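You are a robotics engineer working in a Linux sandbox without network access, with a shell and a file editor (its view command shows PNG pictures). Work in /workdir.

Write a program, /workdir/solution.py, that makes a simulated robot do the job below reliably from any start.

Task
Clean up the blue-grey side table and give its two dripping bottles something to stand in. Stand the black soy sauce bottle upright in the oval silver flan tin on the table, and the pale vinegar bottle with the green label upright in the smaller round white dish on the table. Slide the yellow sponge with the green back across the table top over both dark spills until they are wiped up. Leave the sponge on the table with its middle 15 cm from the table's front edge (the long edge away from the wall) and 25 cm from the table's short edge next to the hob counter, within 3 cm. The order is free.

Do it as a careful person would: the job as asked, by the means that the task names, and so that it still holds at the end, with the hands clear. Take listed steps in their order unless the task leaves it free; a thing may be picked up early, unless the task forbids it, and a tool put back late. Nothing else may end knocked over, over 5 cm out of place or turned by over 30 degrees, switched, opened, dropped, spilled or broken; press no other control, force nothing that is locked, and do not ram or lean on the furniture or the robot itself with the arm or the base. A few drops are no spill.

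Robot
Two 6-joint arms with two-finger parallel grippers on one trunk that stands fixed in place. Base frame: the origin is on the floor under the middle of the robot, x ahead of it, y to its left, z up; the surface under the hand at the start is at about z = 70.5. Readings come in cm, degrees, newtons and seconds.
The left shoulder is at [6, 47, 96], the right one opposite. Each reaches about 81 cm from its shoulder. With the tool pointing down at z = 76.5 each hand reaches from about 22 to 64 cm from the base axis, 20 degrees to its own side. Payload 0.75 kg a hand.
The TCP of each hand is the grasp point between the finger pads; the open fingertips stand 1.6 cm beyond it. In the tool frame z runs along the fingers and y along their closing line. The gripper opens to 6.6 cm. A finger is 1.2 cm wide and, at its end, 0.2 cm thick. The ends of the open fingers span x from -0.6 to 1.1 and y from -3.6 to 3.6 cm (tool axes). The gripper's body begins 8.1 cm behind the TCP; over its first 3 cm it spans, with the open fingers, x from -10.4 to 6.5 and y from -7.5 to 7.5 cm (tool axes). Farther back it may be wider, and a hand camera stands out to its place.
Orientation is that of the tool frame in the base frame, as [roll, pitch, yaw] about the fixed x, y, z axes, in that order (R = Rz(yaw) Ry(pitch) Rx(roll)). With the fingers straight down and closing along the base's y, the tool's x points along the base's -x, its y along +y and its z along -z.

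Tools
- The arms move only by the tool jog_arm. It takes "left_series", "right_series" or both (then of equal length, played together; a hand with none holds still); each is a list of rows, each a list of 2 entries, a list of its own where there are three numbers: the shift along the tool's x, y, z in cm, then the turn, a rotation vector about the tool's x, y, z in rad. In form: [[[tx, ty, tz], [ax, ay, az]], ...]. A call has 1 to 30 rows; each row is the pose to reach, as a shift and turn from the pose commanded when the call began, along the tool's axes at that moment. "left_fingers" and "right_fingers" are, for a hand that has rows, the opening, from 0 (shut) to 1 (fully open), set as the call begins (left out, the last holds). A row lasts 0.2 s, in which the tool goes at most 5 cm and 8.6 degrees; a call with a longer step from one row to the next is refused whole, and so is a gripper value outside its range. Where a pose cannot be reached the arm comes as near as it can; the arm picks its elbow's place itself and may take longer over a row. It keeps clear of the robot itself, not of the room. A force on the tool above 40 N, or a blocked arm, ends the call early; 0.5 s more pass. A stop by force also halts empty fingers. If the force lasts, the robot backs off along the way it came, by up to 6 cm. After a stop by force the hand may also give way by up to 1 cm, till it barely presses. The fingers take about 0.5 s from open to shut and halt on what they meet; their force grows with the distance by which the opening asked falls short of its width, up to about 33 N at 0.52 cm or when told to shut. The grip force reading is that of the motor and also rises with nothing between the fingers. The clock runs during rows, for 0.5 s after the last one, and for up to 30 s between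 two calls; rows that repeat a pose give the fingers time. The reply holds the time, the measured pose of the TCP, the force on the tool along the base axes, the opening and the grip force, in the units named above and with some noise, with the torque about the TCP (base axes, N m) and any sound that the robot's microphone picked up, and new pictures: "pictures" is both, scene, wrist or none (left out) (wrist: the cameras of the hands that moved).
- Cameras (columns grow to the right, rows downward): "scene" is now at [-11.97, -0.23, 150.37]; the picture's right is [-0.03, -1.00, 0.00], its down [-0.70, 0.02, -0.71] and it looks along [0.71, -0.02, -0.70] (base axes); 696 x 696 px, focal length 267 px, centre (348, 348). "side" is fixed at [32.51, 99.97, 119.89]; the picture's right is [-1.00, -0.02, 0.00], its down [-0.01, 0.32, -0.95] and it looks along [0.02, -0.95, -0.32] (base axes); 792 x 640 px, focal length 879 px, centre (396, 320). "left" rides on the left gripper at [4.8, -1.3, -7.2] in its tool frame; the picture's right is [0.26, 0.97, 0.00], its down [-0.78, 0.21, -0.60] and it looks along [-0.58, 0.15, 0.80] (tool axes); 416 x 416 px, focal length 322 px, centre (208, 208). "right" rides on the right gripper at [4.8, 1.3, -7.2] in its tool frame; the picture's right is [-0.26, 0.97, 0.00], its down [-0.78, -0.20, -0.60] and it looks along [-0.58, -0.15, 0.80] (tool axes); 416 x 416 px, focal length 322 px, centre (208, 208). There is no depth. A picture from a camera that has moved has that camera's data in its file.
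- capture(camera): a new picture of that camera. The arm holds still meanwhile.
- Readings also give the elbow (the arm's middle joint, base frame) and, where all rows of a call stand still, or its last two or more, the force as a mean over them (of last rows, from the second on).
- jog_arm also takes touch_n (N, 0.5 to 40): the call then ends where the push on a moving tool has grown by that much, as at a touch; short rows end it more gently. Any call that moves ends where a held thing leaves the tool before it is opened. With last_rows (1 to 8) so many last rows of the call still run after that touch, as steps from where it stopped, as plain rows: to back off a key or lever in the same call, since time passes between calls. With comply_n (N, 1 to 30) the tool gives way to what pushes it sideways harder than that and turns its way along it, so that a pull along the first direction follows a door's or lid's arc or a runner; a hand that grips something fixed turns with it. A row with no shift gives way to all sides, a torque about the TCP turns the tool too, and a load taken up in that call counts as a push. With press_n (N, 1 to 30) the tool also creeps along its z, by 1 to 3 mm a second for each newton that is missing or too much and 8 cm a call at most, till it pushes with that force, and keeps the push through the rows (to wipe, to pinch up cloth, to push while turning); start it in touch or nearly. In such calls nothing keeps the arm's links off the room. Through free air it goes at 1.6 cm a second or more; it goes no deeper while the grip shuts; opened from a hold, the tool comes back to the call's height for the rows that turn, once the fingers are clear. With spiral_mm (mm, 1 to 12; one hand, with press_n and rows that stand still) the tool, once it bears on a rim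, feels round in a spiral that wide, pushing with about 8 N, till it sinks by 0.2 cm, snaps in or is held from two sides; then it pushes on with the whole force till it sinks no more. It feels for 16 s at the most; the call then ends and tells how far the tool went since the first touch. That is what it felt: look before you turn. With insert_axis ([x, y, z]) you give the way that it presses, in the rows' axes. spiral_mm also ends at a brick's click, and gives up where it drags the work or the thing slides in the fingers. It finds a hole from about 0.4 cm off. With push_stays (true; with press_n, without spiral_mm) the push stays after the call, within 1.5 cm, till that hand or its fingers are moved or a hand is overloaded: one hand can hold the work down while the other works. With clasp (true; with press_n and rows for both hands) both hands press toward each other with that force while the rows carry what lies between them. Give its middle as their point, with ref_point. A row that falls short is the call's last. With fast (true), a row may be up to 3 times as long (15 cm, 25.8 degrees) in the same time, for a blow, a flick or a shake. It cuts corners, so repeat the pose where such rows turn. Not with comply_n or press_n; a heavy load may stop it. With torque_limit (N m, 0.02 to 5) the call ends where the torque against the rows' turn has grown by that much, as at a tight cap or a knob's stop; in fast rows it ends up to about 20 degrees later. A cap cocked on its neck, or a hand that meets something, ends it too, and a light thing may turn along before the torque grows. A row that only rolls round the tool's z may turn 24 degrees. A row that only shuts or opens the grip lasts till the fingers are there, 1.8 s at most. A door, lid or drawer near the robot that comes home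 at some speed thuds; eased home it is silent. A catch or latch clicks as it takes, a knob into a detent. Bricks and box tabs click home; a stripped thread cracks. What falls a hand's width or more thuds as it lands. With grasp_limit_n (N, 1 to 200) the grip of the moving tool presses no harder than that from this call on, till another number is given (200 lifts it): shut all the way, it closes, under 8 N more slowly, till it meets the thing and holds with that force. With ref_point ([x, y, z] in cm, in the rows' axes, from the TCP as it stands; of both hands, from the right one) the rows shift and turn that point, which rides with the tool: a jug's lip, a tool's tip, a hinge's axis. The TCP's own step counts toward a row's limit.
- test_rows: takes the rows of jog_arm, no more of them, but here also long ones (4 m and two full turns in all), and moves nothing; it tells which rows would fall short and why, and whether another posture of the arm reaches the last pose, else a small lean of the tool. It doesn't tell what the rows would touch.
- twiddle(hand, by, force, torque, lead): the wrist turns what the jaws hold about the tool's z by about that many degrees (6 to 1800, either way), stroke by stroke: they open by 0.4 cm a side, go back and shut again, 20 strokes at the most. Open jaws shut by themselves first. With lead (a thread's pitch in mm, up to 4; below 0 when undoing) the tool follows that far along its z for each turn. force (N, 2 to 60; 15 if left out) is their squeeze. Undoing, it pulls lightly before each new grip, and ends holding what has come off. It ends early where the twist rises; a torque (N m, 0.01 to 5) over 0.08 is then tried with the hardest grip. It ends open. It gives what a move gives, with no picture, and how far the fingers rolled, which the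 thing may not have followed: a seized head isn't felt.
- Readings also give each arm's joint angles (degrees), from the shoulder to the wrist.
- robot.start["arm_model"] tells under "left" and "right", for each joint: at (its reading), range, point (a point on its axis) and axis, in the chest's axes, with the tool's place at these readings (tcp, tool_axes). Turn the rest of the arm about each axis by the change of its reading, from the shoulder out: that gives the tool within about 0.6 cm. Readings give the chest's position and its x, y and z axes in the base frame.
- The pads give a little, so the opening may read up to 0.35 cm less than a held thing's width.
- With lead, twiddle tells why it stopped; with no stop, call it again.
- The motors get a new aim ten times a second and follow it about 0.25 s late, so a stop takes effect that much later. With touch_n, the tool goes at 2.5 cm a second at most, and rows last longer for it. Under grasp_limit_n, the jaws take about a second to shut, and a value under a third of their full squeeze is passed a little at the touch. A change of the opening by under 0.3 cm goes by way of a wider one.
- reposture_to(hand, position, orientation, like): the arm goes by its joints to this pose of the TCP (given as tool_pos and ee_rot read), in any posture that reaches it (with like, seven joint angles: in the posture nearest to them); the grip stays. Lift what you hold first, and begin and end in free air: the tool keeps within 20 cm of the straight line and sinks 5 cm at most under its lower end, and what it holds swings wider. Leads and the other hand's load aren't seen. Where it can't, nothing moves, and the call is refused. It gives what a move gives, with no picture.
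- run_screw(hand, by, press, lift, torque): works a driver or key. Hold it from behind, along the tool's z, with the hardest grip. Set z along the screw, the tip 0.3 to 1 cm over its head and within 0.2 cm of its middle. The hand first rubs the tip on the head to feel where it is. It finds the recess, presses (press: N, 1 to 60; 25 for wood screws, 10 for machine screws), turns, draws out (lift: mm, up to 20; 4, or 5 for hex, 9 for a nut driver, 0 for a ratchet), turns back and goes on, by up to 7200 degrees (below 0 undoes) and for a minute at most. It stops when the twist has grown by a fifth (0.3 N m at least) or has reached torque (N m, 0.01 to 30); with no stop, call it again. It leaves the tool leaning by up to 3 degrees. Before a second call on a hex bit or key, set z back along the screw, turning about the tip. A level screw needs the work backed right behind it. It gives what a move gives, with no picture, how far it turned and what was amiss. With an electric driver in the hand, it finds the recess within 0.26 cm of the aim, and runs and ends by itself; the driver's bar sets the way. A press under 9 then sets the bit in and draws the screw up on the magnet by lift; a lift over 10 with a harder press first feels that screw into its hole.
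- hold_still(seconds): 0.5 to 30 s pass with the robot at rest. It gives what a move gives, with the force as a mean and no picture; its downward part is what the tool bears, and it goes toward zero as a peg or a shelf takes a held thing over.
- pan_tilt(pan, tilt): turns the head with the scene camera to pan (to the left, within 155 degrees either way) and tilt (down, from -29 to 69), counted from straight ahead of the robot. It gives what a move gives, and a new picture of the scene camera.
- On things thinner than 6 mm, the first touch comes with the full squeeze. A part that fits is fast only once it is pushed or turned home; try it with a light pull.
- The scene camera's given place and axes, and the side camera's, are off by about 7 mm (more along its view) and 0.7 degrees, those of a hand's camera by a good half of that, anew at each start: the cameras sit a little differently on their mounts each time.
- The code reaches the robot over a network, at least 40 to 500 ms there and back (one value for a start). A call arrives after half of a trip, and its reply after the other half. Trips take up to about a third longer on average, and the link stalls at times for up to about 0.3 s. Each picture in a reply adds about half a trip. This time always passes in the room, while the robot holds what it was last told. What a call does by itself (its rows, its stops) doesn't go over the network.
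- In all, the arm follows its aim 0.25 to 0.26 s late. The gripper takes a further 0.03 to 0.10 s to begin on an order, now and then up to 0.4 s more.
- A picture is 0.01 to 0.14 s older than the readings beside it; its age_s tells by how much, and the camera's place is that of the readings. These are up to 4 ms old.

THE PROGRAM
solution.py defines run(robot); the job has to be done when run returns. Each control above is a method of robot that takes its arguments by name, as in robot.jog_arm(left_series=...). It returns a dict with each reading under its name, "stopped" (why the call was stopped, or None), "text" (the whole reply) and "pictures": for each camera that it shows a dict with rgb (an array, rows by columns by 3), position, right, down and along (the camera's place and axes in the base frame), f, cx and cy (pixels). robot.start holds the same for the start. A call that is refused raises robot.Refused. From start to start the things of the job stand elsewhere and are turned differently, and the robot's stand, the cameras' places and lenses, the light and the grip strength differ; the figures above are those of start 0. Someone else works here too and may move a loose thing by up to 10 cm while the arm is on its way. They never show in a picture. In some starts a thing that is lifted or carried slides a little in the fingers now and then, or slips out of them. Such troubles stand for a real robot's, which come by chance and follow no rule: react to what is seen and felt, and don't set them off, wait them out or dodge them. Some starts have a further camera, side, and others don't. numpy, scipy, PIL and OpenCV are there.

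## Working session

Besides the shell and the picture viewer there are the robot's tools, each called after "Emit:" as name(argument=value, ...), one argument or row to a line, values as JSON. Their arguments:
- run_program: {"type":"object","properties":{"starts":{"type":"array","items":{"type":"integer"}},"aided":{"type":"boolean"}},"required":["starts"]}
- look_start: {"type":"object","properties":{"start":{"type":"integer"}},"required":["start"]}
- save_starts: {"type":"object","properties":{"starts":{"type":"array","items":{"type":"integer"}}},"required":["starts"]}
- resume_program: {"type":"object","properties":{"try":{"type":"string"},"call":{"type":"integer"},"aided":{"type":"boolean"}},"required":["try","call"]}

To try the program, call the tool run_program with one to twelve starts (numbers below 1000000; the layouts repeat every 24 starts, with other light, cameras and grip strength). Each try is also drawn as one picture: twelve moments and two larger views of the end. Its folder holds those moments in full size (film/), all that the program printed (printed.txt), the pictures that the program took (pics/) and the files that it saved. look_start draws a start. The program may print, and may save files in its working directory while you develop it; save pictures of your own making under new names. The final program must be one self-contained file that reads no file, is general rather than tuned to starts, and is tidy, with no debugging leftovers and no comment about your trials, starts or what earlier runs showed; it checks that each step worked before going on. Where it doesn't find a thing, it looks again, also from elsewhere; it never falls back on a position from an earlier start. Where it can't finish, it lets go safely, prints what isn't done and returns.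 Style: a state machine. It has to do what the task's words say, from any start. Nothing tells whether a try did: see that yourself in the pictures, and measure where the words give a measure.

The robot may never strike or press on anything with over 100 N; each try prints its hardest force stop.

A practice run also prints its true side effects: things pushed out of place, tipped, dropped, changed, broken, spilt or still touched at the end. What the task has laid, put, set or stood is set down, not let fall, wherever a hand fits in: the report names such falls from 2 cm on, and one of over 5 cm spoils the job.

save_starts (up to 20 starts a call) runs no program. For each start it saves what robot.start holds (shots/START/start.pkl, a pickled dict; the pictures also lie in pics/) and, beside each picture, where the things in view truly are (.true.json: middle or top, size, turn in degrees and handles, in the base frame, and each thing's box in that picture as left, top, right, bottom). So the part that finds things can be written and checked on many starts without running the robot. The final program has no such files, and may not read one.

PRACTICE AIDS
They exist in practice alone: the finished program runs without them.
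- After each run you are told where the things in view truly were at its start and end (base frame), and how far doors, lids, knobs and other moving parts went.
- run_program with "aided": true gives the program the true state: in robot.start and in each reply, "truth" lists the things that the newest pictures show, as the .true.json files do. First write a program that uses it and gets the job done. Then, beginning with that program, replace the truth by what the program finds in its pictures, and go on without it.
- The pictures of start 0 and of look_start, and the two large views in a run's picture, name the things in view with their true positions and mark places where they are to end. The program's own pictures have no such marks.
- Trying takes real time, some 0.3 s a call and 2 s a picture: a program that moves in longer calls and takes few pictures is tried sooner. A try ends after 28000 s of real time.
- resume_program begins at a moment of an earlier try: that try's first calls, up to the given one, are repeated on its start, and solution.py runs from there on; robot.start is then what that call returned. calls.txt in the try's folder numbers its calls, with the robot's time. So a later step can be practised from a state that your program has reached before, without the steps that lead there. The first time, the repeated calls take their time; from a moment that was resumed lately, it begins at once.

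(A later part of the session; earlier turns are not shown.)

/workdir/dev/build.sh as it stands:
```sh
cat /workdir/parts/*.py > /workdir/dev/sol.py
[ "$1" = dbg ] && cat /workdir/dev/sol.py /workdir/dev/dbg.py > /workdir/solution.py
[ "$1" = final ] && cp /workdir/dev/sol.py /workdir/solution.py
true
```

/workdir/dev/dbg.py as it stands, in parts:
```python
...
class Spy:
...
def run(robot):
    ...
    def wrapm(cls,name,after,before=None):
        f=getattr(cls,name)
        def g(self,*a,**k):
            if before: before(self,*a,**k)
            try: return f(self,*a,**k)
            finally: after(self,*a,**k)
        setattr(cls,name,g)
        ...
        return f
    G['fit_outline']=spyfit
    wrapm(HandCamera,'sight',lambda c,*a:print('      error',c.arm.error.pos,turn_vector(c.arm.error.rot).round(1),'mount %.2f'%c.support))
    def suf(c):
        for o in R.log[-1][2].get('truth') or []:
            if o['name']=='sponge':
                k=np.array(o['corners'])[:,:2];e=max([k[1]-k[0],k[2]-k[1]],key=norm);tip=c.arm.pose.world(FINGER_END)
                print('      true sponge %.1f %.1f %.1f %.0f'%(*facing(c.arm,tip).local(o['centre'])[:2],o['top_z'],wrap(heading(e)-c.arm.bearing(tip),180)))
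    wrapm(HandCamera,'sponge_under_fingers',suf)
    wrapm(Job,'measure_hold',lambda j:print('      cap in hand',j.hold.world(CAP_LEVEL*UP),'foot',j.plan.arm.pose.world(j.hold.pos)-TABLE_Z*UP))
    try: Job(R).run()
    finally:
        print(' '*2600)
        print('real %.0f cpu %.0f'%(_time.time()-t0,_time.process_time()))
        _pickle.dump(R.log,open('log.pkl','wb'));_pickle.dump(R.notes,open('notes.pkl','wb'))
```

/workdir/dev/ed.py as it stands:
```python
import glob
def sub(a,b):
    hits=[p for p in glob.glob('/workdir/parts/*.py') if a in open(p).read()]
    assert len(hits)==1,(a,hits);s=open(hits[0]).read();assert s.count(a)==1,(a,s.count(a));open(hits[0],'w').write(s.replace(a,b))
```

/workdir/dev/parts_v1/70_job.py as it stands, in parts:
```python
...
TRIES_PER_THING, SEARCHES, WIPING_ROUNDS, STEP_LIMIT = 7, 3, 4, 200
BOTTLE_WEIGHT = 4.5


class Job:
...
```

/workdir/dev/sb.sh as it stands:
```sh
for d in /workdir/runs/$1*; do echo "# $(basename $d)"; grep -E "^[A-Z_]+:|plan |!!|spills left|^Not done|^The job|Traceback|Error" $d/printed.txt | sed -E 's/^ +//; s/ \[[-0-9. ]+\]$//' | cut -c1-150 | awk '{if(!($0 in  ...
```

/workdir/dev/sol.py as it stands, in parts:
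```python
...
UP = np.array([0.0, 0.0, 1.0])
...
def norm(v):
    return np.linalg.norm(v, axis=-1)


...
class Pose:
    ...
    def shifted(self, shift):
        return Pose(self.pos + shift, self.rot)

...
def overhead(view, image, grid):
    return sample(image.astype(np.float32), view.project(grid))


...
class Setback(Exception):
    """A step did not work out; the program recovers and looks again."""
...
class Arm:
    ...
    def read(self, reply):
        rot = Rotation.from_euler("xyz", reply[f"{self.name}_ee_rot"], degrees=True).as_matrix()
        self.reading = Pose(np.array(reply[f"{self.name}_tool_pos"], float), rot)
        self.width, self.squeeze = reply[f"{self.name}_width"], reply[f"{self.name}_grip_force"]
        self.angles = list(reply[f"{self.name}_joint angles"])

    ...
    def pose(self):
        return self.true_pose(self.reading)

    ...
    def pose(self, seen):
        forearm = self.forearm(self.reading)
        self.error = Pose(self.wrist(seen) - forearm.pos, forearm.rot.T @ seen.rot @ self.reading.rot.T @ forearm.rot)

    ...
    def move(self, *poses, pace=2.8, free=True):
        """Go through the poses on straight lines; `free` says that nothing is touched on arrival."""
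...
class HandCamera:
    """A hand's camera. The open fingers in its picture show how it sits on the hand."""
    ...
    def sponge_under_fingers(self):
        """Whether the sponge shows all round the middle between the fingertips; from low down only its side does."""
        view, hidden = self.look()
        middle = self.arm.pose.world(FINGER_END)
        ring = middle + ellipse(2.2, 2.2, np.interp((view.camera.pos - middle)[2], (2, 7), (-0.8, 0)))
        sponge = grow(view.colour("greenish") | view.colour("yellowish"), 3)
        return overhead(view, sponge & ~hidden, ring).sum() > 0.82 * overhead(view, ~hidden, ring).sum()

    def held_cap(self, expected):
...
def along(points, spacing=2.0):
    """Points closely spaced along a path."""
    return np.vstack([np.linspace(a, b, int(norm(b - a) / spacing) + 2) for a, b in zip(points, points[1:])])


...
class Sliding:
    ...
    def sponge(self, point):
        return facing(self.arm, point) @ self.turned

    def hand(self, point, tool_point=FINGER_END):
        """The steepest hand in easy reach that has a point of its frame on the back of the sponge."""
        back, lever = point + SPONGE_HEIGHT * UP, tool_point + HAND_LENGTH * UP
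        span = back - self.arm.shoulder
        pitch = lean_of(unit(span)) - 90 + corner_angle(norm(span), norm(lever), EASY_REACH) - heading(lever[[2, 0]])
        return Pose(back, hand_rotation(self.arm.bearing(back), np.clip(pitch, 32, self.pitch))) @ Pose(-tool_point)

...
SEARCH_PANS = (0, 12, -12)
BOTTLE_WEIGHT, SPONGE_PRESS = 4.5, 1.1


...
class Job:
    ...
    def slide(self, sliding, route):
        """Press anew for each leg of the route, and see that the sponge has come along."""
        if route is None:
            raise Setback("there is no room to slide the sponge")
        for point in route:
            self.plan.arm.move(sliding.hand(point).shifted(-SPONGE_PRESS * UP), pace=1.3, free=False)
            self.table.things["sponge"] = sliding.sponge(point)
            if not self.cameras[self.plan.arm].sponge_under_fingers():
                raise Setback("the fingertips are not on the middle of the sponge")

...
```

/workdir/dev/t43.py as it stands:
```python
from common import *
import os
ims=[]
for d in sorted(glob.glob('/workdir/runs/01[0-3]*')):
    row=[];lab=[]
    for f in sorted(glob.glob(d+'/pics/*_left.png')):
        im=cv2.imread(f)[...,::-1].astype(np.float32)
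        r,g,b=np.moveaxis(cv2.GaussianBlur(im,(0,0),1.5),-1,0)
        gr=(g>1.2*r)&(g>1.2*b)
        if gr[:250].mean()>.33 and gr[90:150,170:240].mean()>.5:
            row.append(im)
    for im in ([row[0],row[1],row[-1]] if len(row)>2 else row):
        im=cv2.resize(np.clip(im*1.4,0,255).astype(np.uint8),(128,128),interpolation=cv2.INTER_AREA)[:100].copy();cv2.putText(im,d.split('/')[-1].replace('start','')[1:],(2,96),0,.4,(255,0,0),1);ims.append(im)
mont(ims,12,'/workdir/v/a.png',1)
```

```bash
cd /workdir; sh dev/build.sh final; sh dev/sb.sh 017 | grep -v "plan [sv][oi]"; for d in runs/017*; do echo $d; grep -E "true sponge|== press|^[A-Z_]+:" $d/printed.txt | sed 's/ *true sponge //; s/== press.*/PRESS/; s/: .*/!/' | awk '{ if(NF==4) printf "(%s,%s,%s) ",$1,$2,$4; else printf "%s ",$0}END{print ""}' | cut -c1-2300; done
```

```text
# 017_start13
  plan sponge left 90
  spills left 0 film [0.01, 0.07]
  The job is done.
# 017_start37
  plan sponge left 90 x2
  WIPE: the fingertips are not on the middle of the sponge
  spills left 0 film [0.09, 0.01]
  The job is done.
# 017_start50
  TAKE_BOTTLE: the left arm was stopped: stopped in row 1 (left hand): the held thing left the tool; the commanded pose is now the measured one
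  plan sponge left 90 x7
  WIPE: the fingertips are not on the middle of the sponge x7
  Not done: the spills are not both seen wiped up; the sponge is not seen at its place.
# 017_start5005
  plan sponge left 90
  spills left 0 film [0.02, 0.08]
  The job is done.
# 017_start61
  plan sponge left 90 x2
  WIPE: the fingertips are not on the middle of the sponge
  spills left 0 film [0.01, 0.09]
  The job is done.
# 017_start63
  plan sponge left 90
  spills left 1 film [0.11, 0.05]
  spills left 0 film [0.03, 0.03]
  The job is done.
# 017_start64
  plan sponge left 90
  spills left 0 film [0.03, 0.08]
  TAKE_BOTTLE: the right arm was stopped: stopped in row 1 (right hand): the held thing left the tool; the commanded pose is now the measured one
  The job is done.
# 017_start67
  plan sponge left 90
  spills left 0 film [0.03, 0.09]
  The job is done.
# 017_start84
  plan sponge left 90
  spills left 1 film [0.12, 0.03]
  spills left 0 film [0.01, 0.01]
  The job is done.
# 017_start85
  plan sponge left 90
  spills left 1 film [0.1, 0.02]
  spills left 0 film [0.02, 0.05]
  The job is done.
runs/017_start13
PRESS (0.2,-0.7,-61) (0.6,-0.4,-60) (0.8,-0.3,-60) (0.6,-0.8,-60) (0.8,-0.5,-61) (0.7,-1.0,-60) (0.7,-0.6,-61) (0.5,-1.0,-60) (0.5,-0.9,-61) (0.6,-0.6,-60) (0.5,-1.0,-60) (0.7,-0.7,-61) (0.5,-1.0,-60) (0.6,-0.6,-61) (0.3,-1.3,-60) (0.2,-1.2,-62) (0.3,-0.6,-61) (0.5,-0.4,-60) 
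runs/017_start37
PRESS (-0.0,0.2,-60) (1.6,1.9,-8) WIPE! PRESS (0.1,0.1,-7) (0.4,0.2,-9) (0.4,0.3,-8) (0.3,-0.2,-8) (0.4,0.2,-10) (0.3,-0.4,-7) (0.3,0.2,-9) (0.2,-0.3,-8) (0.3,-0.3,-9) (0.3,0.1,-9) (0.2,-0.4,-9) (0.3,0.1,-10) (0.3,-0.5,-8) (0.2,0.2,-8) (0.1,-0.5,-8) (0.0,-0.5,-8) (0.1,0.2,-9) 
runs/017_start50
TAKE_BOTTLE! PRESS (1.1,-1.7,33) (1.6,-1.0,32) (1.8,-0.7,32) (1.7,-1.6,32) (1.8,-0.8,31) (1.7,-1.6,32) (1.8,-0.9,31) (1.6,-1.6,31) (1.5,-1.9,32) WIPE! PRESS (1.4,-1.5,33) (1.5,-0.9,33) (1.5,-1.5,31) (1.6,-0.8,32) (1.9,-0.5,32) (1.9,-1.4,32) WIPE! PRESS (1.5,-0.8,34) (1.4,-1.1,32) (1.7,-0.3,32) (1.8,-1.3,33) WIPE! PRESS (1.4,-0.9,34) (1.2,-0.9,32) (1.5,-0.4,33) (1.6,-1.2,34) (1.6,-0.5,33) (1.6,-1.1,33) (1.5,-0.5,32) (1.4,-1.1,33) (1.5,-1.5,33) (1.4,-0.7,31) (1.4,-1.5,32) (1.6,-0.6,31) (1.4,-1.5,33) WIPE! PRESS (1.3,-1.5,33) (1.3,-1.1,33) (1.3,-1.8,31) (1.5,-0.9,32) (1.5,-1.6,31) (1.5,-0.9,32) (1.8,-0.5,32) (1.8,-1.5,32) (1.8,-0.8,31) (1.8,-1.5,33) (1.8,-0.6,31) (1.6,-1.5,31) (1.5,-1.8,32) (1.7,-0.9,31) (1.5,-1.9,31) (1.7,-0.9,31) (1.6,-2.0,31) WIPE! PRESS (1.4,-1.4,31) (1.5,-1.0,31) (1.4,-1.9,29) (1.6,-0.9,30) (1.6,-1.6,31) (1.6,-1.0,31) (2.0,-0.6,32) (1.9,-1.5,31) WIPE! PRESS (1.6,-0.7,32) (1.5,-1.0,32) (1.7,-0.2,31) (1.9,-1.2,32) WIPE! 
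runs/017_start5005
PRESS (0.2,0.2,-60) (0.4,0.4,-59) (0.5,0.3,-59) (0.5,-0.1,-60) (0.5,0.1,-60) (0.5,-0.3,-59) (0.5,0.1,-60) (0.3,-0.2,-59) (0.5,-0.2,-60) (0.4,0.1,-60) (0.4,-0.3,-59) (0.4,0.1,-60) (0.4,-0.2,-58) (0.4,0.2,-60) (0.3,-0.3,-59) (0.4,-0.3,-60) (0.3,0.3,-59) (0.4,0.3,-59) 
runs/017_start61
PRESS (-0.4,0.0,-60) (1.5,1.4,-10) WIPE! PRESS (0.0,0.1,-10) (0.4,0.3,-12) (0.1,0.3,-10) (0.1,-0.1,-10) (0.2,0.2,-11) (0.1,-0.4,-10) (0.3,0.2,-11) (0.0,-0.3,-9) (0.0,-0.3,-11) (-0.0,0.1,-10) (-0.0,-0.4,-10) (0.1,0.2,-11) (-0.1,-0.4,-9) (0.0,0.2,-11) (-0.2,-0.5,-11) (-0.3,-0.5,-10) (-0.2,0.2,-11) (-0.2,0.2,-10) 
runs/017_start63
PRESS (0.3,0.2,27) (0.5,0.6,28) (0.5,-0.2,26) (1.1,-0.9,29) (0.7,-0.6,22) (0.7,-0.4,23) (0.6,-1.0,22) (0.6,-0.6,20) (0.8,-1.3,24) (0.6,-0.6,21) (0.4,-1.2,23) (0.6,-1.2,22) (0.5,-0.5,22) (0.5,-1.3,22) (0.6,-0.7,22) (0.6,-1.2,24) (0.5,-0.5,22) (0.4,-1.4,23) (0.3,-1.3,22) (0.5,-0.6,23) (0.5,-0.5,22) (0.6,-1.3,23) (0.6,-0.6,21) (0.6,-1.3,24) (0.6,-0.5,22) (0.3,-1.4,23) (0.3,-1.4,21) (0.4,-0.2,22) (0.5,-0.4,22) 
runs/017_start64
PRESS (-1.7,-1.7,-0) (-1.2,-2.3,-1) (-0.7,-2.7,0) (-0.2,-2.9,0) (-0.6,-3.3,1) (-0.3,-3.1,-0) (-0.6,-3.5,1) (-0.5,-3.1,0) (-0.8,-3.5,1) (-1.2,-3.3,1) (-0.8,-3.0,1) (-1.2,-3.3,1) (-0.7,-3.0,1) (-1.2,-3.3,2) (-0.9,-2.8,0) (-1.3,-3.4,1) (-1.8,-3.1,-1) (-1.4,-2.5,1) (-1.3,-2.6,0) TAKE_BOTTLE! 
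runs/017_start67
PRESS (-0.1,-0.1,84) (0.2,0.0,83) (0.1,0.1,84) (0.4,0.1,83) (0.4,-0.3,83) (0.4,-0.0,82) (0.4,-0.3,83) (0.4,0.1,83) (0.2,-0.4,83) (0.4,-0.4,83) (0.4,-0.0,83) (0.3,-0.4,83) (0.2,0.1,83) (0.3,-0.3,83) (0.4,0.0,82) (0.2,-0.3,83) (0.3,0.2,83) (0.1,-0.4,84) (0.0,-0.3,83) (0.1,0.3,83) (0.3,0.1,83) 
runs/017_start84
PRESS (-1.6,-2.1,-82) (-0.7,-1.9,-80) (-0.3,-2.0,-81) (-0.6,-2.1,-80) (-0.3,-1.8,-80) (-0.6,-2.0,-80) (-0.4,-1.8,-81) (-0.8,-2.2,-80) (-1.1,-1.6,-80) (-0.8,-1.4,-80) (-1.1,-1.6,-80) (-0.7,-1.4,-81) (-1.1,-1.6,-80) (-0.8,-1.3,-81) (-1.3,-1.6,-81) (-1.6,-1.2,-80) (-1.2,-1.0,-81) (-0.7,-1.4,-81) (-1.1,-1.6,-80) (-0.7,-1.4,-80) (-1.1,-1.6,-80) (-0.7,-1.3,-81) (-1.3,-1.7,-81) (-1.6,-1.2,-81) (-1.4,-0.8,-81) (-1.1,-1.0,-81) 
runs/017_start85
PRESS (-1.1,-0.2,-61) (-0.6,-0.5,-58) (-0.4,-0.6,-59) (-0.5,-1.1,-59) (-0.4,-0.8,-59) (-0.5,-1.1,-59) (-0.3,-0.9,-60) (-0.5,-1.1,-58) (-0.6,-0.9,-59) (-0.5,-0.7,-59) (-0.7,-0.9,-59) (-0.5,-0.8,-59) (-0.7,-1.0,-59) (-0.6,-0.6,-58) (-0.8,-1.0,-59) (-0.9,-0.8,-59) (-0.8,-0.4,-59) (-0.5,-0.7,-58) (-0.7,-0.9,-59) (-0.5,-0.7,-58) (-0.6,-0.9,-58) (-0.7,-0.6,-58) (-0.8,-1.1,-59) (-0.9,-0.7,-59) (-0.8,-0.3,-58) (-0.8,-0.4,-59) 
```

```bash
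cd /workdir; grep -n -B3 -A3 "Pose(self.arm.error.pos)" dev/parts_v1/*.py dev/parts_v2/*.py | cut -c1-170 | head -30; grep -n -A12 "def pose(self)" dev/parts_v2/40_arm.py; for d in runs/017* runs/01[01]*; do echo -n "$(basename $d) "; awk '/== press_sponge/{p=1} p&&/error/{print; exit}' $d/printed.txt; done; awk '/== press_sponge/{p++} p==1' runs/017_start50/printed.txt | grep -v survey | head -16 | cut -c1-200
```

```text
dev/parts_v2/50_hand.py-70-        guesses = [pose for pose in sorted(places, key=overlap, reverse=True)[:4] if overlap(pose) > 0]
dev/parts_v2/50_hand.py-71-        moves = freedom([1.5, 1.5, 0.3], [3, 3, 5], self.arm.pose.pos - sponge.pos)
dev/parts_v2/50_hand.py-72-        plain = self.sight(view, hidden, sponge_outline, sponge, guesses, moves)
dev/parts_v2/50_hand.py:73:        self.arm.error = Pose(self.arm.error.pos)
dev/parts_v2/50_hand.py-74-        return plain
dev/parts_v2/50_hand.py-75-
dev/parts_v2/50_hand.py-76-    def sponge_under_fingers(self):
78:    def pose(self):
79-        return self.with_error(self.reading, 1)
80-
81-    @pose.setter
82-    def pose(self, seen):
83-        plane = turn(self.bearing(self.reading.pos) * UP)
84-        self.error = Pose(seen.pos - self.reading.pos, plane.T @ seen.rot @ self.reading.rot.T @ plane)
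85-
86-    def straightened(self, pose, about):
87-        """The pose turned about the vertical through a point until the fingers lie in the arm's plane."""
88-        for _ in range(3):
89-            aim = self.with_error(pose, -1)
90-            swing = turn(wrap(self.bearing(aim.pos) - heading(aim.rot[:, 2])) * UP)
017_start13       error [ 0.5   0.78 -0.13] [-4.3  0.3 -3.3] mount 1.00
017_start37       error [ 0.4   0.05 -0.09] [-3.5  0.5 -2.8] mount 0.95
017_start50       error [ 1.31  1.7  -0.33] [-1.2  4.  -0.1] mount 0.96
017_start5005       error [ 0.31  0.05 -0.12] [-3.9  0.7 -3.3] mount 0.88
017_start61       error [ 0.51  0.22 -0.07] [-3.1  0.2 -3.1] mount 0.98
017_start63       error [0.97 0.44 0.17] [-0.8  2.8 -1.9] mount 0.92
017_start64       error [ 2.11  1.19 -0.22] [-3.9 -1.3 -4.9] mount 0.90
017_start67       error [ 0.9   0.31 -0.24] [-2.7  1.1 -3. ] mount 0.96
017_start84       error [ 2.16  0.35 -0.05] [ 0.3 -1.3  1.9] mount 0.90
017_start85       error [ 1.57 -0.17 -0.1 ] [-3.5  0.2 -3. ] mount 0.99
010_start27       error [-0.12 -0.93 -0.2 ] [ 0.6  0.2 -3.3] mount 0.90
010_start32       error [ 1.37  1.62 -0.34] [ 0.3  1.5 -1.8] mount 0.93
010_start41       error [ 2.74  1.29 -0.33] [ 0.2  3.2 -0.4] mount 0.90
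010_start48       error [ 0.81  1.46 -0.  ] [ 0.1  0.2 -2.5] mount 0.88
010_start49       error [ 1.56  1.86 -0.34] [-1.5  2.5  6.4] mount 0.91
010_start53       error [-0.63 -1.25 -0.3 ] [-1.6 -0.5  4.4] mount 0.93
010_start58       error [ 1.35 -0.56 -0.3 ] [-2.1 -0.9  3.7] mount 0.90
010_start59       error [ 0.57 -1.32 -0.15] [ 1.  -0.3 -0.3] mount 0.92
010_start64       error [ 2.49  0.95 -0.02] [-2.4 -1.3  5.7] mount 0.90
010_start65       error [ 1.99 -1.12 -0.34] [0.5 2.1 0.1] mount 0.96
010_start81       error [-1.37  0.23 -0.06] [-1.9  0.7  3.7] mount 0.96
010_start84       error [2.59 0.38 0.17] [ 1.3 -1.4 -1.4] mount 0.90
011_start108       error [ 0.36  0.05 -0.13] [-0.4 -1.2  1. ] mount 0.95
011_start50       error [ 1.33  1.76 -0.31] [-1.  4. -0.] mount 0.96
011_start52       error [-0.05  3.07 -0.21] [ 0.3 -1.7 -4.2] mount 0.97
011_start54       error [ 1.53  0.54 -0.29] [-2.   2.2 -2.5] mount 0.94
011_start55       error [ 1.49  0.26 -0.2 ] [-2.3 -0.1 -3. ] mount 0.99
011_start61       error [ 0.46  0.21 -0.08] [-3.1  0.1 -3. ] mount 0.98
011_start63       error [0.95 0.39 0.16] [-1.   2.8 -1.9] mount 0.92
011_start66       error [ 1.52  0.75 -0.55] [3.8 1.9 2.2] mount 0.92
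011_start67       error [ 0.95  0.28 -0.27] [-2.8  1.2 -3. ] mount 0.96
011_start72       error [ 0.25 -0.03 -0.25] [ 1.7 -0.3  0.5] mount 0.94
011_start80       error [ 1.6  -1.45 -0.36] [2.6 2.1 0.8] mount 0.87
011_start86       error [ 1.06  1.37 -0.05] [-1.7 -0.7 -2.7] mount 0.82
== press_sponge 55 t 81.6 real 245
   56 l t 85.3 at [ 42.38  27.45 102.36] miss [-0.23  0.07 -0.14] [0.2 0.4 0.1] F [-13.1, 8.0, -4.4] w 6.59 0.1 j [ 0.  86.6  0.1]
   58 l t 88.8 at [42.56 27.28 83.7 ] miss [-0.05 -0.1   0.  ] [ 0.2  0.4 -0. ] F [2.2, -0.9, 6.2] w 6.59 0.1 j [ 0.1 54.8  0.1]
   60 fit <genexpr> 0.80 1.00 [46.15 22.56 71.14] [-2.5 -3.2 -1.1] from [45.95 22.73 70.5 ]
   60 fit <genexpr> 0.80 1.00 [46.14 22.56 71.15] [-2.5 -3.1 -1.1] from [46.95 22.82 70.5 ]
   60 fit <genexpr> 0.80 1.00 [46.15 22.57 71.15] [-2.3 -3.2 -1. ] from [46.04 21.74 70.5 ]
   60 fit <genexpr> 0.80 1.00 [46.14 22.57 71.16] [-2.3 -3.  -1.1] from [47.04 21.82 70.5 ]
      error [ 1.31  1.7  -0.33] [-1.2  4.  -0.1] mount 0.96
   61 grip 0.65 4.29 0.1 [43.85 29.01 83.36]
   62 l t 94.3 at [46.49 25.18 76.57] miss [ 0.09 -0.17  0.07] [0.  0.  0.2] F [-11.3, 7.5, 4.7] w 4.29 0.1 j [ 0.  49.7  2.9]
   63 l t 96.0 at [46.41 25.39 74.36] miss [0.01 0.04 0.16] [-0.2 -0.2  0.1] F [-2.5, 0.1, 10.0] w 4.29 0.3 j [ 0.1 46.1  2.5]
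      true sponge 1.1 -1.7 73.7 33
== wipe 64 t 96.0 real 289
   65 l t 100.2 at [34.54 12.66 74.53] miss [0.35 0.18 0.33] [-0.1 -0.6 -0.2] F [-6.5, 12.5, 7.4] w 4.29 0.0 j [-0.5 45.7  2.4]
      true sponge 1.6 -1.0 73.8 32
   67 l t 102.9 at [27.58  7.99 74.53] miss [0.48 0.17 0.33] [-0.7 -0.5  0.5] F [-2.5, 12.4, 7.0] w 4.29 0.0 j [-0.3 45.6  2.6]
```

```bash
cd /workdir/dev; python - <<'E'
from ed import sub
sub('''        self.arm.error = Pose(self.arm.error.pos)
''','''        self.arm.error = Pose(self.arm.pose.pos - self.arm.reading.pos)
''')
sub('''    def sponge_under_fingers(self):
        """Whether the sponge shows all round the middle between the fingertips; from low down only its side does."""
''','''    def sponge_under_fingers(self):
        """The share of a ring between the fingertips that lies on the sponge; from low down only its side shows."""
''')
sub('''        return overhead(view, sponge & ~hidden, ring).sum() > 0.82 * overhead(view, ~hidden, ring).sum()
''','''        return overhead(view, sponge & ~hidden, ring).sum() / max(overhead(view, ~hidden, ring).sum(), 1)
''')
sub('''        """Press anew for each leg of the route, and see that the sponge has come along."""
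        if route is None:
            raise Setback("there is no room to slide the sponge")
        for point in route:
            self.plan.arm.move(sliding.hand(point).shifted(-SPONGE_PRESS * UP), pace=1.3, free=False)
            self.table.things["sponge"] = sliding.sponge(point)
            if not self.cameras[self.plan.arm].sponge_under_fingers():
''','''        """Press anew for each short leg of the route, and see that the sponge has come along."""
        if route is None:
            raise Setback("there is no room to slide the sponge")
        arm, least_share = self.plan.arm, 0.82 if self.tries["sponge"] < 3 else 0.7
        for point in along([sliding.start] + route, SLIDING_LEG):
            arm.move(sliding.hand(point).shifted(-SPONGE_PRESS * UP), pace=1.3, free=False)
            self.table.things["sponge"] = sliding.sponge(point)
            if self.cameras[arm].sponge_under_fingers() < least_share:
''')
sub('''BOTTLE_WEIGHT, SPONGE_PRESS = 4.5, 1.1
''','''BOTTLE_WEIGHT = 4.5
SPONGE_PRESS, SLIDING_LEG = 1.1, 9.5
''')
sub('''    """Points closely spaced along a path."""
    return np.vstack([np.linspace(a, b, int(norm(b - a) / spacing) + 2) for a, b in zip(points, points[1:])])
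''','''    """Points at most `spacing` apart along a path, without its start."""
    return np.vstack([np.linspace(a, b, int(norm(b - a) / spacing) + 2)[1:] for a, b in zip(points, points[1:])])
''')
s=open('dbg.py').read()
s=s.replace("    wrapm(HandCamera,'sponge_under_fingers',suf)","""    wrapm(HandCamera,'sponge_under_fingers',suf)
    _s=HandCamera.sponge_under_fingers
    def share(c):
        r=_s(c);print('      share %.2f'%r);return r
    HandCamera.sponge_under_fingers=share""")
open('dbg.py','w').write(s)
E
grep -n "along(" ../parts/*.py | cut -c1-170; sh build.sh dbg; timeout 500 python mock.py 2>&1 | tail -5; sed -i "s#runs/01\[0-3\]\*#runs/'+sys.argv[1]+'*#" t43.py
```

```text
../parts/60_plan.py:24:def along(points, spacing=2.0):
../parts/60_plan.py:40:        if all(free(round(x), round(y)) for x, y, _ in along([start] + route)):
../parts/60_plan.py:114:        if len(strokes) < 4 or norm(spill[:, None] - along(strokes, 0.5)).min(1).max() > SPONGE_WIDTH / 2 - 0.3:
../parts/70_job.py:160:        for point in along([sliding.start] + route, SLIDING_LEG):
17 () sim 145 calls 58 room 2.9 reach 55.2 cpu 1.3 {'soy': 1, 'sponge': 1, 'vinegar': 1}
The job is done.
18 () sim 148 calls 59 room 2.8 reach 55.2 cpu 1.3 {'soy': 1, 'sponge': 1, 'vinegar': 1}
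The job is done.
19 () sim 150 calls 62 room 2.3 reach 53.7 cpu 1.3 {'soy': 1, 'sponge': 1, 'vinegar': 1}
```

Emit:
run_program(
  starts=[50,61,37,84,64,63,52,59,49,54,41,32],
  aided=true,
)

```text
start 50: the program ran to its end; ended at 161 s after 110 calls; force stops 0; side effects: none; picture: runs/018_start50/film.png
truly, at the start (base frame, cm): soy sauce bottle middle [43.5, 1.1, 81.5], turned -141.0 degrees; flan mould middle [56.6, 7.6, 72.3], turned 6.0 degrees; cane vinegar bottle middle [27.8, -29.9, 81.5], turned -29.0 degrees; dipping dish middle [46.3, -17.3, 71.7], turned 154.0 degrees; sponge middle [45.9, 23.7, 72.1]; side table top top [53.0, 0.0, 70.5], turned 180.0 degrees; fish sauce bottle middle [60.0, -30.0, 80.0], turned 180.0 degrees
truly, at the end (base frame, cm): soy sauce bottle middle [56.5, 7.3, 81.9], turned -130.0 degrees; flan mould middle [56.6, 7.6, 72.3], turned 6.0 degrees; cane vinegar bottle middle [46.2, -17.0, 82.6], turned -30.0 degrees; dipping dish middle [46.2, -17.2, 71.7], turned 154.0 degrees; sponge middle [36.9, 30.3, 72.1]; side table top top [53.0, 0.0, 70.5], turned 180.0 degrees; fish sauce bottle middle [60.0, -30.0, 80.0], turned 180.0 degrees
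                                                                                                                                                                                                                                                                                                                                                                                                                                                                                                                                                                                                                                                                                                                                                                                                                                                                                                                                                                                                                                                                                                                                                                                                                                                                                                                                                                                                                                                                                                                                                                                                                                                                                                                                                                                                                                                                                                                                                                                                                                                                                                                                                                                                                                                                                                                                                                                                                                                                                                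                                                                                    
real 615 cpu 7

start 61: the program ran to its end; ended at 176 s after 140 calls; force stops 0; side effects: none; picture: runs/018_start61/film.png
truly, at the start (base frame, cm): soy sauce bottle middle [44.8, -7.3, 81.5], turned -86.0 degrees; flan mould middle [56.9, -10.2, 72.3], turned -94.0 degrees; cane vinegar bottle middle [36.6, -24.4, 81.5], turned 14.0 degrees; dipping dish middle [59.4, -29.9, 71.7], turned -28.0 degrees; sponge middle [54.1, 17.5, 72.1]; fish sauce bottle middle [65.0, -40.0, 80.0], turned 180.0 degrees
truly, at the end (base frame, cm): soy sauce bottle middle [56.8, -10.1, 81.9], turned -95.0 degrees; flan mould middle [56.8, -10.2, 72.3], turned -94.0 degrees; cane vinegar bottle middle [60.1, -29.7, 82.6], turned -8.0 degrees; dipping dish middle [60.0, -29.5, 71.7], turned -29.0 degrees; sponge middle [42.1, 19.8, 72.1]
                                                                                                                                                                                                                                                                                                                                                                                                                                                                                                                                                                                                                                                                                                                                                                                                                                                                                                                                                                                                                                                                                                                                                                                                                                                                                                                                                                                                                                                                                        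                                                                                                                                                                                                                                                                                                                                                                                                                                                                                                                                                                                                                                                                                                                                                                                                                                                                                                                                                                                                                                                                                            
real 751 cpu 8

start 37: the program ran to its end; ended at 205 s after 149 calls; force stops 0; side effects: none; picture: runs/018_start37/film.png
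truly, at the start (base frame, cm): soy sauce bottle middle [44.8, -7.3, 81.5], turned -86.0 degrees; flan mould middle [56.9, -10.2, 72.3], turned -94.0 degrees; cane vinegar bottle middle [36.6, -24.4, 81.5], turned 14.0 degrees; dipping dish middle [59.4, -29.9, 71.7], turned -28.0 degrees; sponge middle [54.1, 17.5, 72.1]; side table top top [58.0, -10.0, 70.5], turned 180.0 degrees
truly, at the end (base frame, cm): soy sauce bottle middle [57.2, -10.0, 81.9], turned -99.0 degrees; flan mould middle [57.0, -10.2, 72.3], turned -94.0 degrees; cane vinegar bottle middle [59.5, -30.0, 82.6], turned -14.0 degrees; dipping dish middle [59.5, -30.0, 71.7], turned -28.0 degrees; sponge middle [42.5, 20.1, 72.1]
                                                                                                                                                                                                                                                                                                                                                                                                                                                                                                                                                                                                                                                                                                                                                                                                                                                                                                                                                                                                                                                                                                                                                                                                                                                                                                                                                                                                                                                                                                                                                                                                                                                                                                                                              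                                                                                                                                                                                                                                                                                                                                                                                                                                                                                                                                                                                                                                                                                                                                                                                                                                      
real 832 cpu 9

start 84: the program ran to its end; ended at 167 s after 121 calls; force stops 0; side effects: none; picture: runs/018_start84/film.png
truly, at the start (base frame, cm): soy sauce bottle middle [36.3, -9.1, 81.5], turned -158.0 degrees; flan mould middle [67.7, -16.1, 72.3], turned 139.0 degrees; cane vinegar bottle middle [45.4, -34.1, 81.5], turned 139.0 degrees; dipping dish middle [58.5, -34.8, 71.7], turned 125.0 degrees; sponge middle [63.1, 10.9, 72.1]; side table top top [63.0, -10.0, 70.5], turned 180.0 degrees; fish sauce bottle middle [70.0, -40.0, 80.0], turned 180.0 degrees
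truly, at the end (base frame, cm): soy sauce bottle middle [67.6, -15.7, 81.9], turned 179.0 degrees; flan mould middle [67.7, -16.1, 72.3], turned 139.0 degrees; cane vinegar bottle middle [58.7, -34.6, 82.5], turned 135.0 degrees; dipping dish middle [58.6, -34.6, 71.7], turned 126.0 degrees; sponge middle [47.9, 20.9, 72.1]; side table top top [63.0, -10.0, 70.5], turned 180.0 degrees
                                                                                                                                                                                                                                                                                                                                                                                                                                                                                                                                                                                                                                                                                                                                                                                                                                                                                                                                                                                                                                                                                                                                                                                                                                                                                                                                                                                                                                                                                                                                                                                                                                                                                                                                                                                                                                                                                                                                                                                                                                                                                        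                                                                                                                                                                                                                                                                                                                                                                                                                                                                                            
real 661 cpu 8

start 64: the program ran to its end; ended at 227 s after 160 calls; force stops 0; side effects: none; picture: runs/018_start64/film.png
truly, at the start (base frame, cm): soy sauce bottle middle [39.7, -5.8, 81.5], turned -114.0 degrees; flan mould middle [54.0, -1.8, 72.3], turned -100.0 degrees; cane vinegar bottle middle [41.3, -22.6, 81.5], turned -6.0 degrees; dipping dish middle [69.5, -19.2, 71.7], turned -110.0 degrees; sponge middle [62.2, 16.6, 72.1]; side table top top [63.0, -5.0, 70.5], turned 180.0 degrees
truly, at the end (base frame, cm): soy sauce bottle middle [53.6, -1.8, 81.9], turned -120.0 degrees; flan mould middle [53.7, -1.8, 72.3], turned -101.0 degrees; cane vinegar bottle middle [69.0, -19.0, 82.5], turned -16.0 degrees; dipping dish middle [69.0, -19.0, 71.7], turned -114.0 degrees; sponge middle [46.9, 24.8, 72.1]; side table top top [63.0, -5.0, 70.5], turned 180.0 degrees
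                                                                                                                                                                                                                                                                                                                                                                                                                                                                                                                                                                                                                                                                                                                                                                                                                                                                                                                                                                                                                                                                                                                                                                                                                                                                                                                                                                                                                                                                                                                                                                                                                                                                                                                                                                                                                                                                                                                                                                                                                                                                                                                                                                                                                                                                                                                                                                                                                                                                                                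                                                                                   
real 896 cpu 11

start 63: the program ran to its end; ended at 189 s after 149 calls; force stops 0; side effects: none; picture: runs/018_start63/film.png
truly, at the start (base frame, cm): soy sauce bottle middle [35.8, -6.7, 81.5], turned 33.0 degrees; flan mould middle [56.1, -6.0, 72.3], turned 175.0 degrees; cane vinegar bottle middle [44.4, -35.1, 81.5], turned -81.0 degrees; dipping dish middle [62.5, -25.1, 71.7], turned 43.0 degrees; sponge middle [59.3, 6.7, 72.1]; side table top top [63.0, -5.0, 70.5], turned 180.0 degrees; fish sauce bottle middle [70.0, -35.0, 80.0], turned 180.0 degrees
truly, at the end (base frame, cm): soy sauce bottle middle [56.1, -5.8, 81.9], turned 21.0 degrees; flan mould middle [56.1, -6.0, 72.3], turned 176.0 degrees; cane vinegar bottle middle [62.4, -24.8, 82.5], turned -77.0 degrees; dipping dish middle [62.3, -24.8, 71.7], turned 41.0 degrees; sponge middle [47.2, 24.6, 72.1]; side table top top [63.0, -5.0, 70.5], turned 180.0 degrees
                                                                                                                                                                                                                                                                                                                                                                                                                                                                                                                                                                                                                                                                                                                                                                                                                                                                                                                                                                                                                                                                                                                                                                                                                                                                                                                                                                    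                                                                                                                                                                                                                                                                                                                                                                                                                                                                                                                                                                                                                                                                                                                                                                                                                                                                                                                                                                                                                                                                                                                                                                                                                
real 853 cpu 9

start 52: the program ran to its end; ended at 156 s after 117 calls; force stops 0; side effects: none; picture: runs/018_start52/film.png
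truly, at the start (base frame, cm): soy sauce bottle middle [31.4, -7.8, 81.5], turned -81.0 degrees; flan mould middle [48.5, 5.0, 72.3], turned -109.0 degrees; cane vinegar bottle middle [41.6, -20.1, 81.5], turned -166.0 degrees; dipping dish middle [58.2, -9.0, 71.7], turned -5.0 degrees; sponge middle [47.7, 24.7, 72.1]; side table top top [58.0, 0.0, 70.5], turned -180.0 degrees; fish sauce bottle middle [65.0, -30.0, 80.0], turned -180.0 degrees
truly, at the end (base frame, cm): soy sauce bottle middle [48.6, 5.0, 81.9], turned -62.0 degrees; flan mould middle [48.5, 5.0, 72.3], turned -109.0 degrees; cane vinegar bottle middle [58.3, -8.9, 82.6], turned -167.0 degrees; dipping dish middle [58.2, -8.9, 71.7], turned -5.0 degrees; sponge middle [41.8, 29.9, 72.1]; side table top top [58.0, 0.0, 70.5], turned -180.0 degrees
                                                                                                                                                                                                                                                                                                                                                                                                                                                                                                                                                                                                                                                                                                                                                                                                                                                                                                                                                                                                                                                                                                                                                                                                                                                                                                                                                                                                                                                                                                                                                                                                                   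                                                                                                                                                                                                                                                                                                                                                                                                                                                                                                                                                                                                                                                                                                                                                                                                                                                                                                                                                                 
real 626 cpu 8

start 59: the program ran to its end; ended at 165 s after 119 calls; force stops 0; side effects: none; picture: runs/018_start59/film.png
truly, at the start (base frame, cm): soy sauce bottle middle [45.3, -13.7, 81.5], turned 66.0 degrees; flan mould middle [49.0, 2.2, 72.3], turned -86.0 degrees; cane vinegar bottle middle [50.4, -26.2, 81.5], turned -136.0 degrees; dipping dish middle [59.1, -10.4, 71.7], turned 99.0 degrees; sponge middle [60.9, 16.3, 72.1]; side table top top [63.0, 0.0, 70.5], turned -180.0 degrees
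truly, at the end (base frame, cm): soy sauce bottle middle [49.0, 2.4, 81.9], turned 76.0 degrees; flan mould middle [49.0, 2.2, 72.3], turned -86.0 degrees; cane vinegar bottle middle [59.0, -10.2, 82.5], turned -126.0 degrees; dipping dish middle [59.1, -10.3, 71.7], turned 99.0 degrees; sponge middle [47.4, 30.6, 72.1]; side table top top [63.0, 0.0, 70.5], turned -180.0 degrees
                                                                                                                                                                                                                                                                                                                                                                                                                                                                                                                                                                                                                                                                                                                                                                                                                                                                                                                                                                                                                                                                                                                                                                                                                                                                                                                                                                                                                                                                                                                                                                                                                                                                                                                                                                                                                                                                                                                                                                                                                                                                                              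                                                                                                                                                                                                                                                                                                                                                                                                                                                                                      
real 637 cpu 9

start 49: the program ran to its end; ended at 164 s after 137 calls; force stops 0; side effects: none; picture: runs/018_start49/film.png
truly, at the start (base frame, cm): soy sauce bottle middle [36.8, -5.0, 81.5], turned -128.0 degrees; flan mould middle [61.1, -5.3, 72.3], turned -9.0 degrees; cane vinegar bottle middle [41.0, -28.7, 81.5], turned -37.0 degrees; dipping dish middle [55.4, -22.8, 71.7], turned -102.0 degrees; sponge middle [54.1, 8.9, 72.1]; side table top top [63.0, -5.0, 70.5], turned -180.0 degrees
truly, at the end (base frame, cm): soy sauce bottle middle [61.1, -5.2, 81.9], turned -144.0 degrees; flan mould middle [61.1, -5.3, 72.3], turned -9.0 degrees; cane vinegar bottle middle [55.3, -22.7, 82.5], turned -38.0 degrees; dipping dish middle [55.3, -22.8, 71.7], turned -102.0 degrees; sponge middle [46.8, 24.5, 72.1]; side table top top [63.0, -5.0, 70.5], turned -180.0 degrees
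                                                                                                                                                                                                                                                                                                                                                                                                                                                                                                                                                                                                                                                                                                                                                                                                                                                                                                                                                                                                                                                                                                                                                                                                                                                                                                                                                                                                                                                                                                                                                                                                                                                                                                                                                                                                                                                                                                                                                                                                                                                                                                                                                                                                                                                                                                                                                                                                                                                                                                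                                                                                    
real 682 cpu 8

start 54: the program ran to its end; ended at 187 s after 138 calls; force stops 0; side effects: none; picture: runs/018_start54/film.png
truly, at the start (base frame, cm): soy sauce bottle middle [31.5, -0.7, 81.5], turned -98.0 degrees; flan mould middle [55.2, 3.7, 72.3], turned -134.0 degrees; cane vinegar bottle middle [35.5, -30.6, 81.5], turned 118.0 degrees; dipping dish middle [54.9, -19.6, 71.7], turned 130.0 degrees; sponge middle [47.5, 29.4, 72.1]; side table top top [58.0, 0.0, 70.5], turned 180.0 degrees; fish sauce bottle middle [65.0, -30.0, 80.0], turned 180.0 degrees
truly, at the end (base frame, cm): soy sauce bottle middle [54.9, 3.2, 81.9], turned -74.0 degrees; flan mould middle [55.2, 3.7, 72.3], turned -134.0 degrees; cane vinegar bottle middle [54.9, -19.5, 82.5], turned 118.0 degrees; dipping dish middle [54.8, -19.5, 71.7], turned 129.0 degrees; sponge middle [41.5, 30.2, 72.1]; side table top top [58.0, 0.0, 70.5], turned 180.0 degrees
                                                                                                                                                                                                                                                                                                                                                                                                                                                                                                                                                                                                                                                                                                                                                                                                                                                                                                                                                                                                                                                                                                                                                                                                                                                                                                                                                                  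                                                                                                                                                                                                                                                                                                                                                                                                                                                                                                                                                                                                                                                                                                                                                                                                                                                                                                                                                                                                                                                                                                                                                                                                                  
real 717 cpu 9

start 41: the program ran to its end; ended at 142 s after 115 calls; force stops 0; side effects: none; picture: runs/018_start41/film.png
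truly, at the start (base frame, cm): soy sauce bottle middle [35.1, -6.2, 81.5], turned 16.0 degrees; flan mould middle [57.5, 0.0, 72.3], turned 78.0 degrees; cane vinegar bottle middle [27.6, -18.5, 81.5], turned -66.0 degrees; dipping dish middle [37.4, -16.9, 71.7], turned 96.0 degrees; sponge middle [48.8, 17.7, 72.1]; side table top top [53.0, 0.0, 70.5], turned 180.0 degrees; fish sauce bottle middle [60.0, -30.0, 80.0], turned 180.0 degrees; utensil caddy middle [70.0, 35.0, 79.0], turned 180.0 degrees
truly, at the end (base frame, cm): soy sauce bottle middle [57.2, 0.0, 81.9], turned 34.0 degrees; flan mould middle [57.4, 0.0, 72.3], turned 78.0 degrees; cane vinegar bottle middle [37.6, -16.8, 82.5], turned -74.0 degrees; dipping dish middle [37.5, -16.9, 71.7], turned 96.0 degrees; sponge middle [36.6, 30.2, 72.1]; side table top top [53.0, 0.0, 70.5], turned 180.0 degrees; fish sauce bottle middle [60.0, -30.0, 80.0], turned 180.0 degrees
                                                                                                                                                                                                                                                                                                                                                                                                                                                                                                                                                                                                                                                                                                                                                                                                                                                                                                                                                                                                                                                                                                                                                                                                                                                                                                                                                                                                                                                                                        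                                                                                                                                                                                                                                                                                                                                                                                                                                                                                                                                                                                                                                                                                                                                                                                                                                                                                                                                                                                                                                                                                            
real 613 cpu 7

start 32: the program ran to its end; ended at 169 s after 128 calls; force stops 0; side effects: none; picture: runs/018_start32/film.png
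truly, at the start (base frame, cm): soy sauce bottle middle [31.6, 2.6, 81.5], turned -107.0 degrees; flan mould middle [64.4, 10.5, 72.3], turned 127.0 degrees; cane vinegar bottle middle [45.2, -18.6, 81.5], turned -146.0 degrees; dipping dish middle [47.3, -6.1, 71.7], turned 13.0 degrees; sponge middle [55.7, 26.5, 72.1]; side table top top [58.0, 5.0, 70.5], turned -180.0 degrees
truly, at the end (base frame, cm): soy sauce bottle middle [64.3, 10.4, 81.9], turned -79.0 degrees; flan mould middle [64.4, 10.5, 72.3], turned 127.0 degrees; cane vinegar bottle middle [47.6, -6.0, 82.5], turned -139.0 degrees; dipping dish middle [47.6, -6.1, 71.7], turned 14.0 degrees; sponge middle [41.9, 34.9, 72.1]; side table top top [58.0, 5.0, 70.5], turned -180.0 degrees
                                                                                                                                                                                                                                                                                                                                                                                                                                                                                                                                                                                                                                                                                                                                                                                                                                                                                                                                                                                                                                                                                                                                                                                                                                                                                                                                                                                                                                                                                                                                                                                                                                                                                       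                                                                                                                                                                                                                                                                                                                                                                                                                                                                                                                                                                                                                                                                                                                                                                                                                                                                                             
real 635 cpu 9
```

```bash
cd /workdir; sh dev/build.sh final; sh dev/sb.sh 018 | grep -v "plan [sv][oi]"; cat > dev/drift.py <<'E'
import glob,sys,re,numpy as np
for d in sorted(glob.glob('/workdir/runs/'+sys.argv[1]+'*')):
    out=[]
    for seg in open(d+'/printed.txt').read().split('== press_sponge')[1:]:
        t=np.array([[float(x) for x in l.split()] for l in re.findall(r'true sponge (.*)',seg)]);s=[float(x) for x in re.findall(r'share (.*)',seg)]
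        if s: out.append('n%d minshare %.2f'%(len(s),min(s))+(' first %s last %s yaw %.0f..%.0f top %.1f'%(t[0,:2],t[-1,:2],t[:,3].min(),t[:,3].max(),t[:,2].max()) if len(t) else ''))
    print(d.split('/')[-1],' | '.join(out))
E
python dev/drift.py 018; cd dev; python t43.py 018
```

```text
# 018_start32
  plan sponge left 90
  spills left 0 film [0.03, 0.03]
  The job is done.
# 018_start37
  plan sponge left 90
  spills left 1 film [0.11, 0.02]
  spills left 0 film [0.02, 0.05]
  TAKE_BOTTLE: the right arm was stopped: stopped in row 6 (right hand): the held thing left the tool; the commanded pose is now the measured one
  The job is done.
# 018_start41
  plan sponge left 90
  spills left 0 film [0.01, 0.09]
  The job is done.
# 018_start49
  plan sponge left 90
  spills left 1 film [0.1, 0.01]
  spills left 0 film [0.01, 0.01]
  The job is done.
# 018_start50
  plan sponge left 90
  spills left 0 film [0.03, 0.06]
  The job is done.
# 018_start52
  plan sponge left 90
  spills left 0 film [0.02, 0.07]
  The job is done.
# 018_start54
  TAKE_BOTTLE: the left arm was stopped: stopped in row 1 (left hand): the held thing left the tool; the commanded pose is now the measured one
  plan sponge left 90
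  spills left 0 film [0.01, 0.08]
  The job is done.
# 018_start59
  plan sponge left 90
  spills left 0 film [0.01, 0.08]
  The job is done.
# 018_start61
  plan sponge left 90
  spills left 1 film [0.1, 0.01]
  spills left 0 film [0.01, 0.02]
  The job is done.
# 018_start63
  plan sponge left 90
  spills left 1 film [0.11, 0.06]
  spills left 0 film [0.03, 0.02]
  The job is done.
# 018_start64
  plan sponge left 90 x2
  spills left 0 film [0.01, 0.05]
  TAKE_BOTTLE: the right arm was stopped: stopped in row 6 (right hand): the held thing left the tool; the commanded pose is now the measured one
  The job is done.
# 018_start84
  plan sponge left 90
  spills left 0 film [0.02, 0.1]
  The job is done.
018_start32 n22 minshare 1.00 first [-0.7 -1.6] last [-0.5 -1.2] yaw -13..-11 top 74.2
018_start37 n30 minshare 1.00 first [-0.   0.1] last [0.2 0.4] yaw -60..-57 top 73.9
018_start41 n20 minshare 1.00 first [-1.4 -2.2] last [-1.2 -1.6] yaw -72..-70 top 73.9
018_start49 n31 minshare 1.00 first [-0.1 -1.6] last [-0.5 -1.7] yaw 19..23 top 74.1
018_start50 n19 minshare 1.00 first [ 1.  -1.7] last [ 1.  -1.4] yaw 31..34 top 74.0
018_start52 n20 minshare 1.00 first [ 0.9 -1.7] last [ 1.1 -1.3] yaw -29..-25 top 74.2
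018_start54 n21 minshare 1.00 first [-0.3 -0.4] last [-0.1  0. ] yaw 59..61 top 74.0
018_start59 n22 minshare 1.00 first [-0.6  0.7] last [0.  1.7] yaw -35..-33 top 74.2
018_start61 n30 minshare 1.00 first [-0.4  0. ] last [-0.2  0. ] yaw -61..-59 top 73.8
018_start63 n35 minshare 1.00 first [ 0.5 -0.2] last [ 0.6 -0.2] yaw 27..32 top 74.5
018_start64 n22 minshare 1.00 first [-1.8 -1.8] last [-1.4 -2.7] yaw -1..2 top 74.5 | n3 minshare 1.00 first [-1.1 -1.7] last [-1. -2.] yaw 2..3 top 74.0
018_start84 n22 minshare 1.00 first [-1.6 -2.2] last [-1.1 -0.9] yaw -82..-79 top 73.9
```

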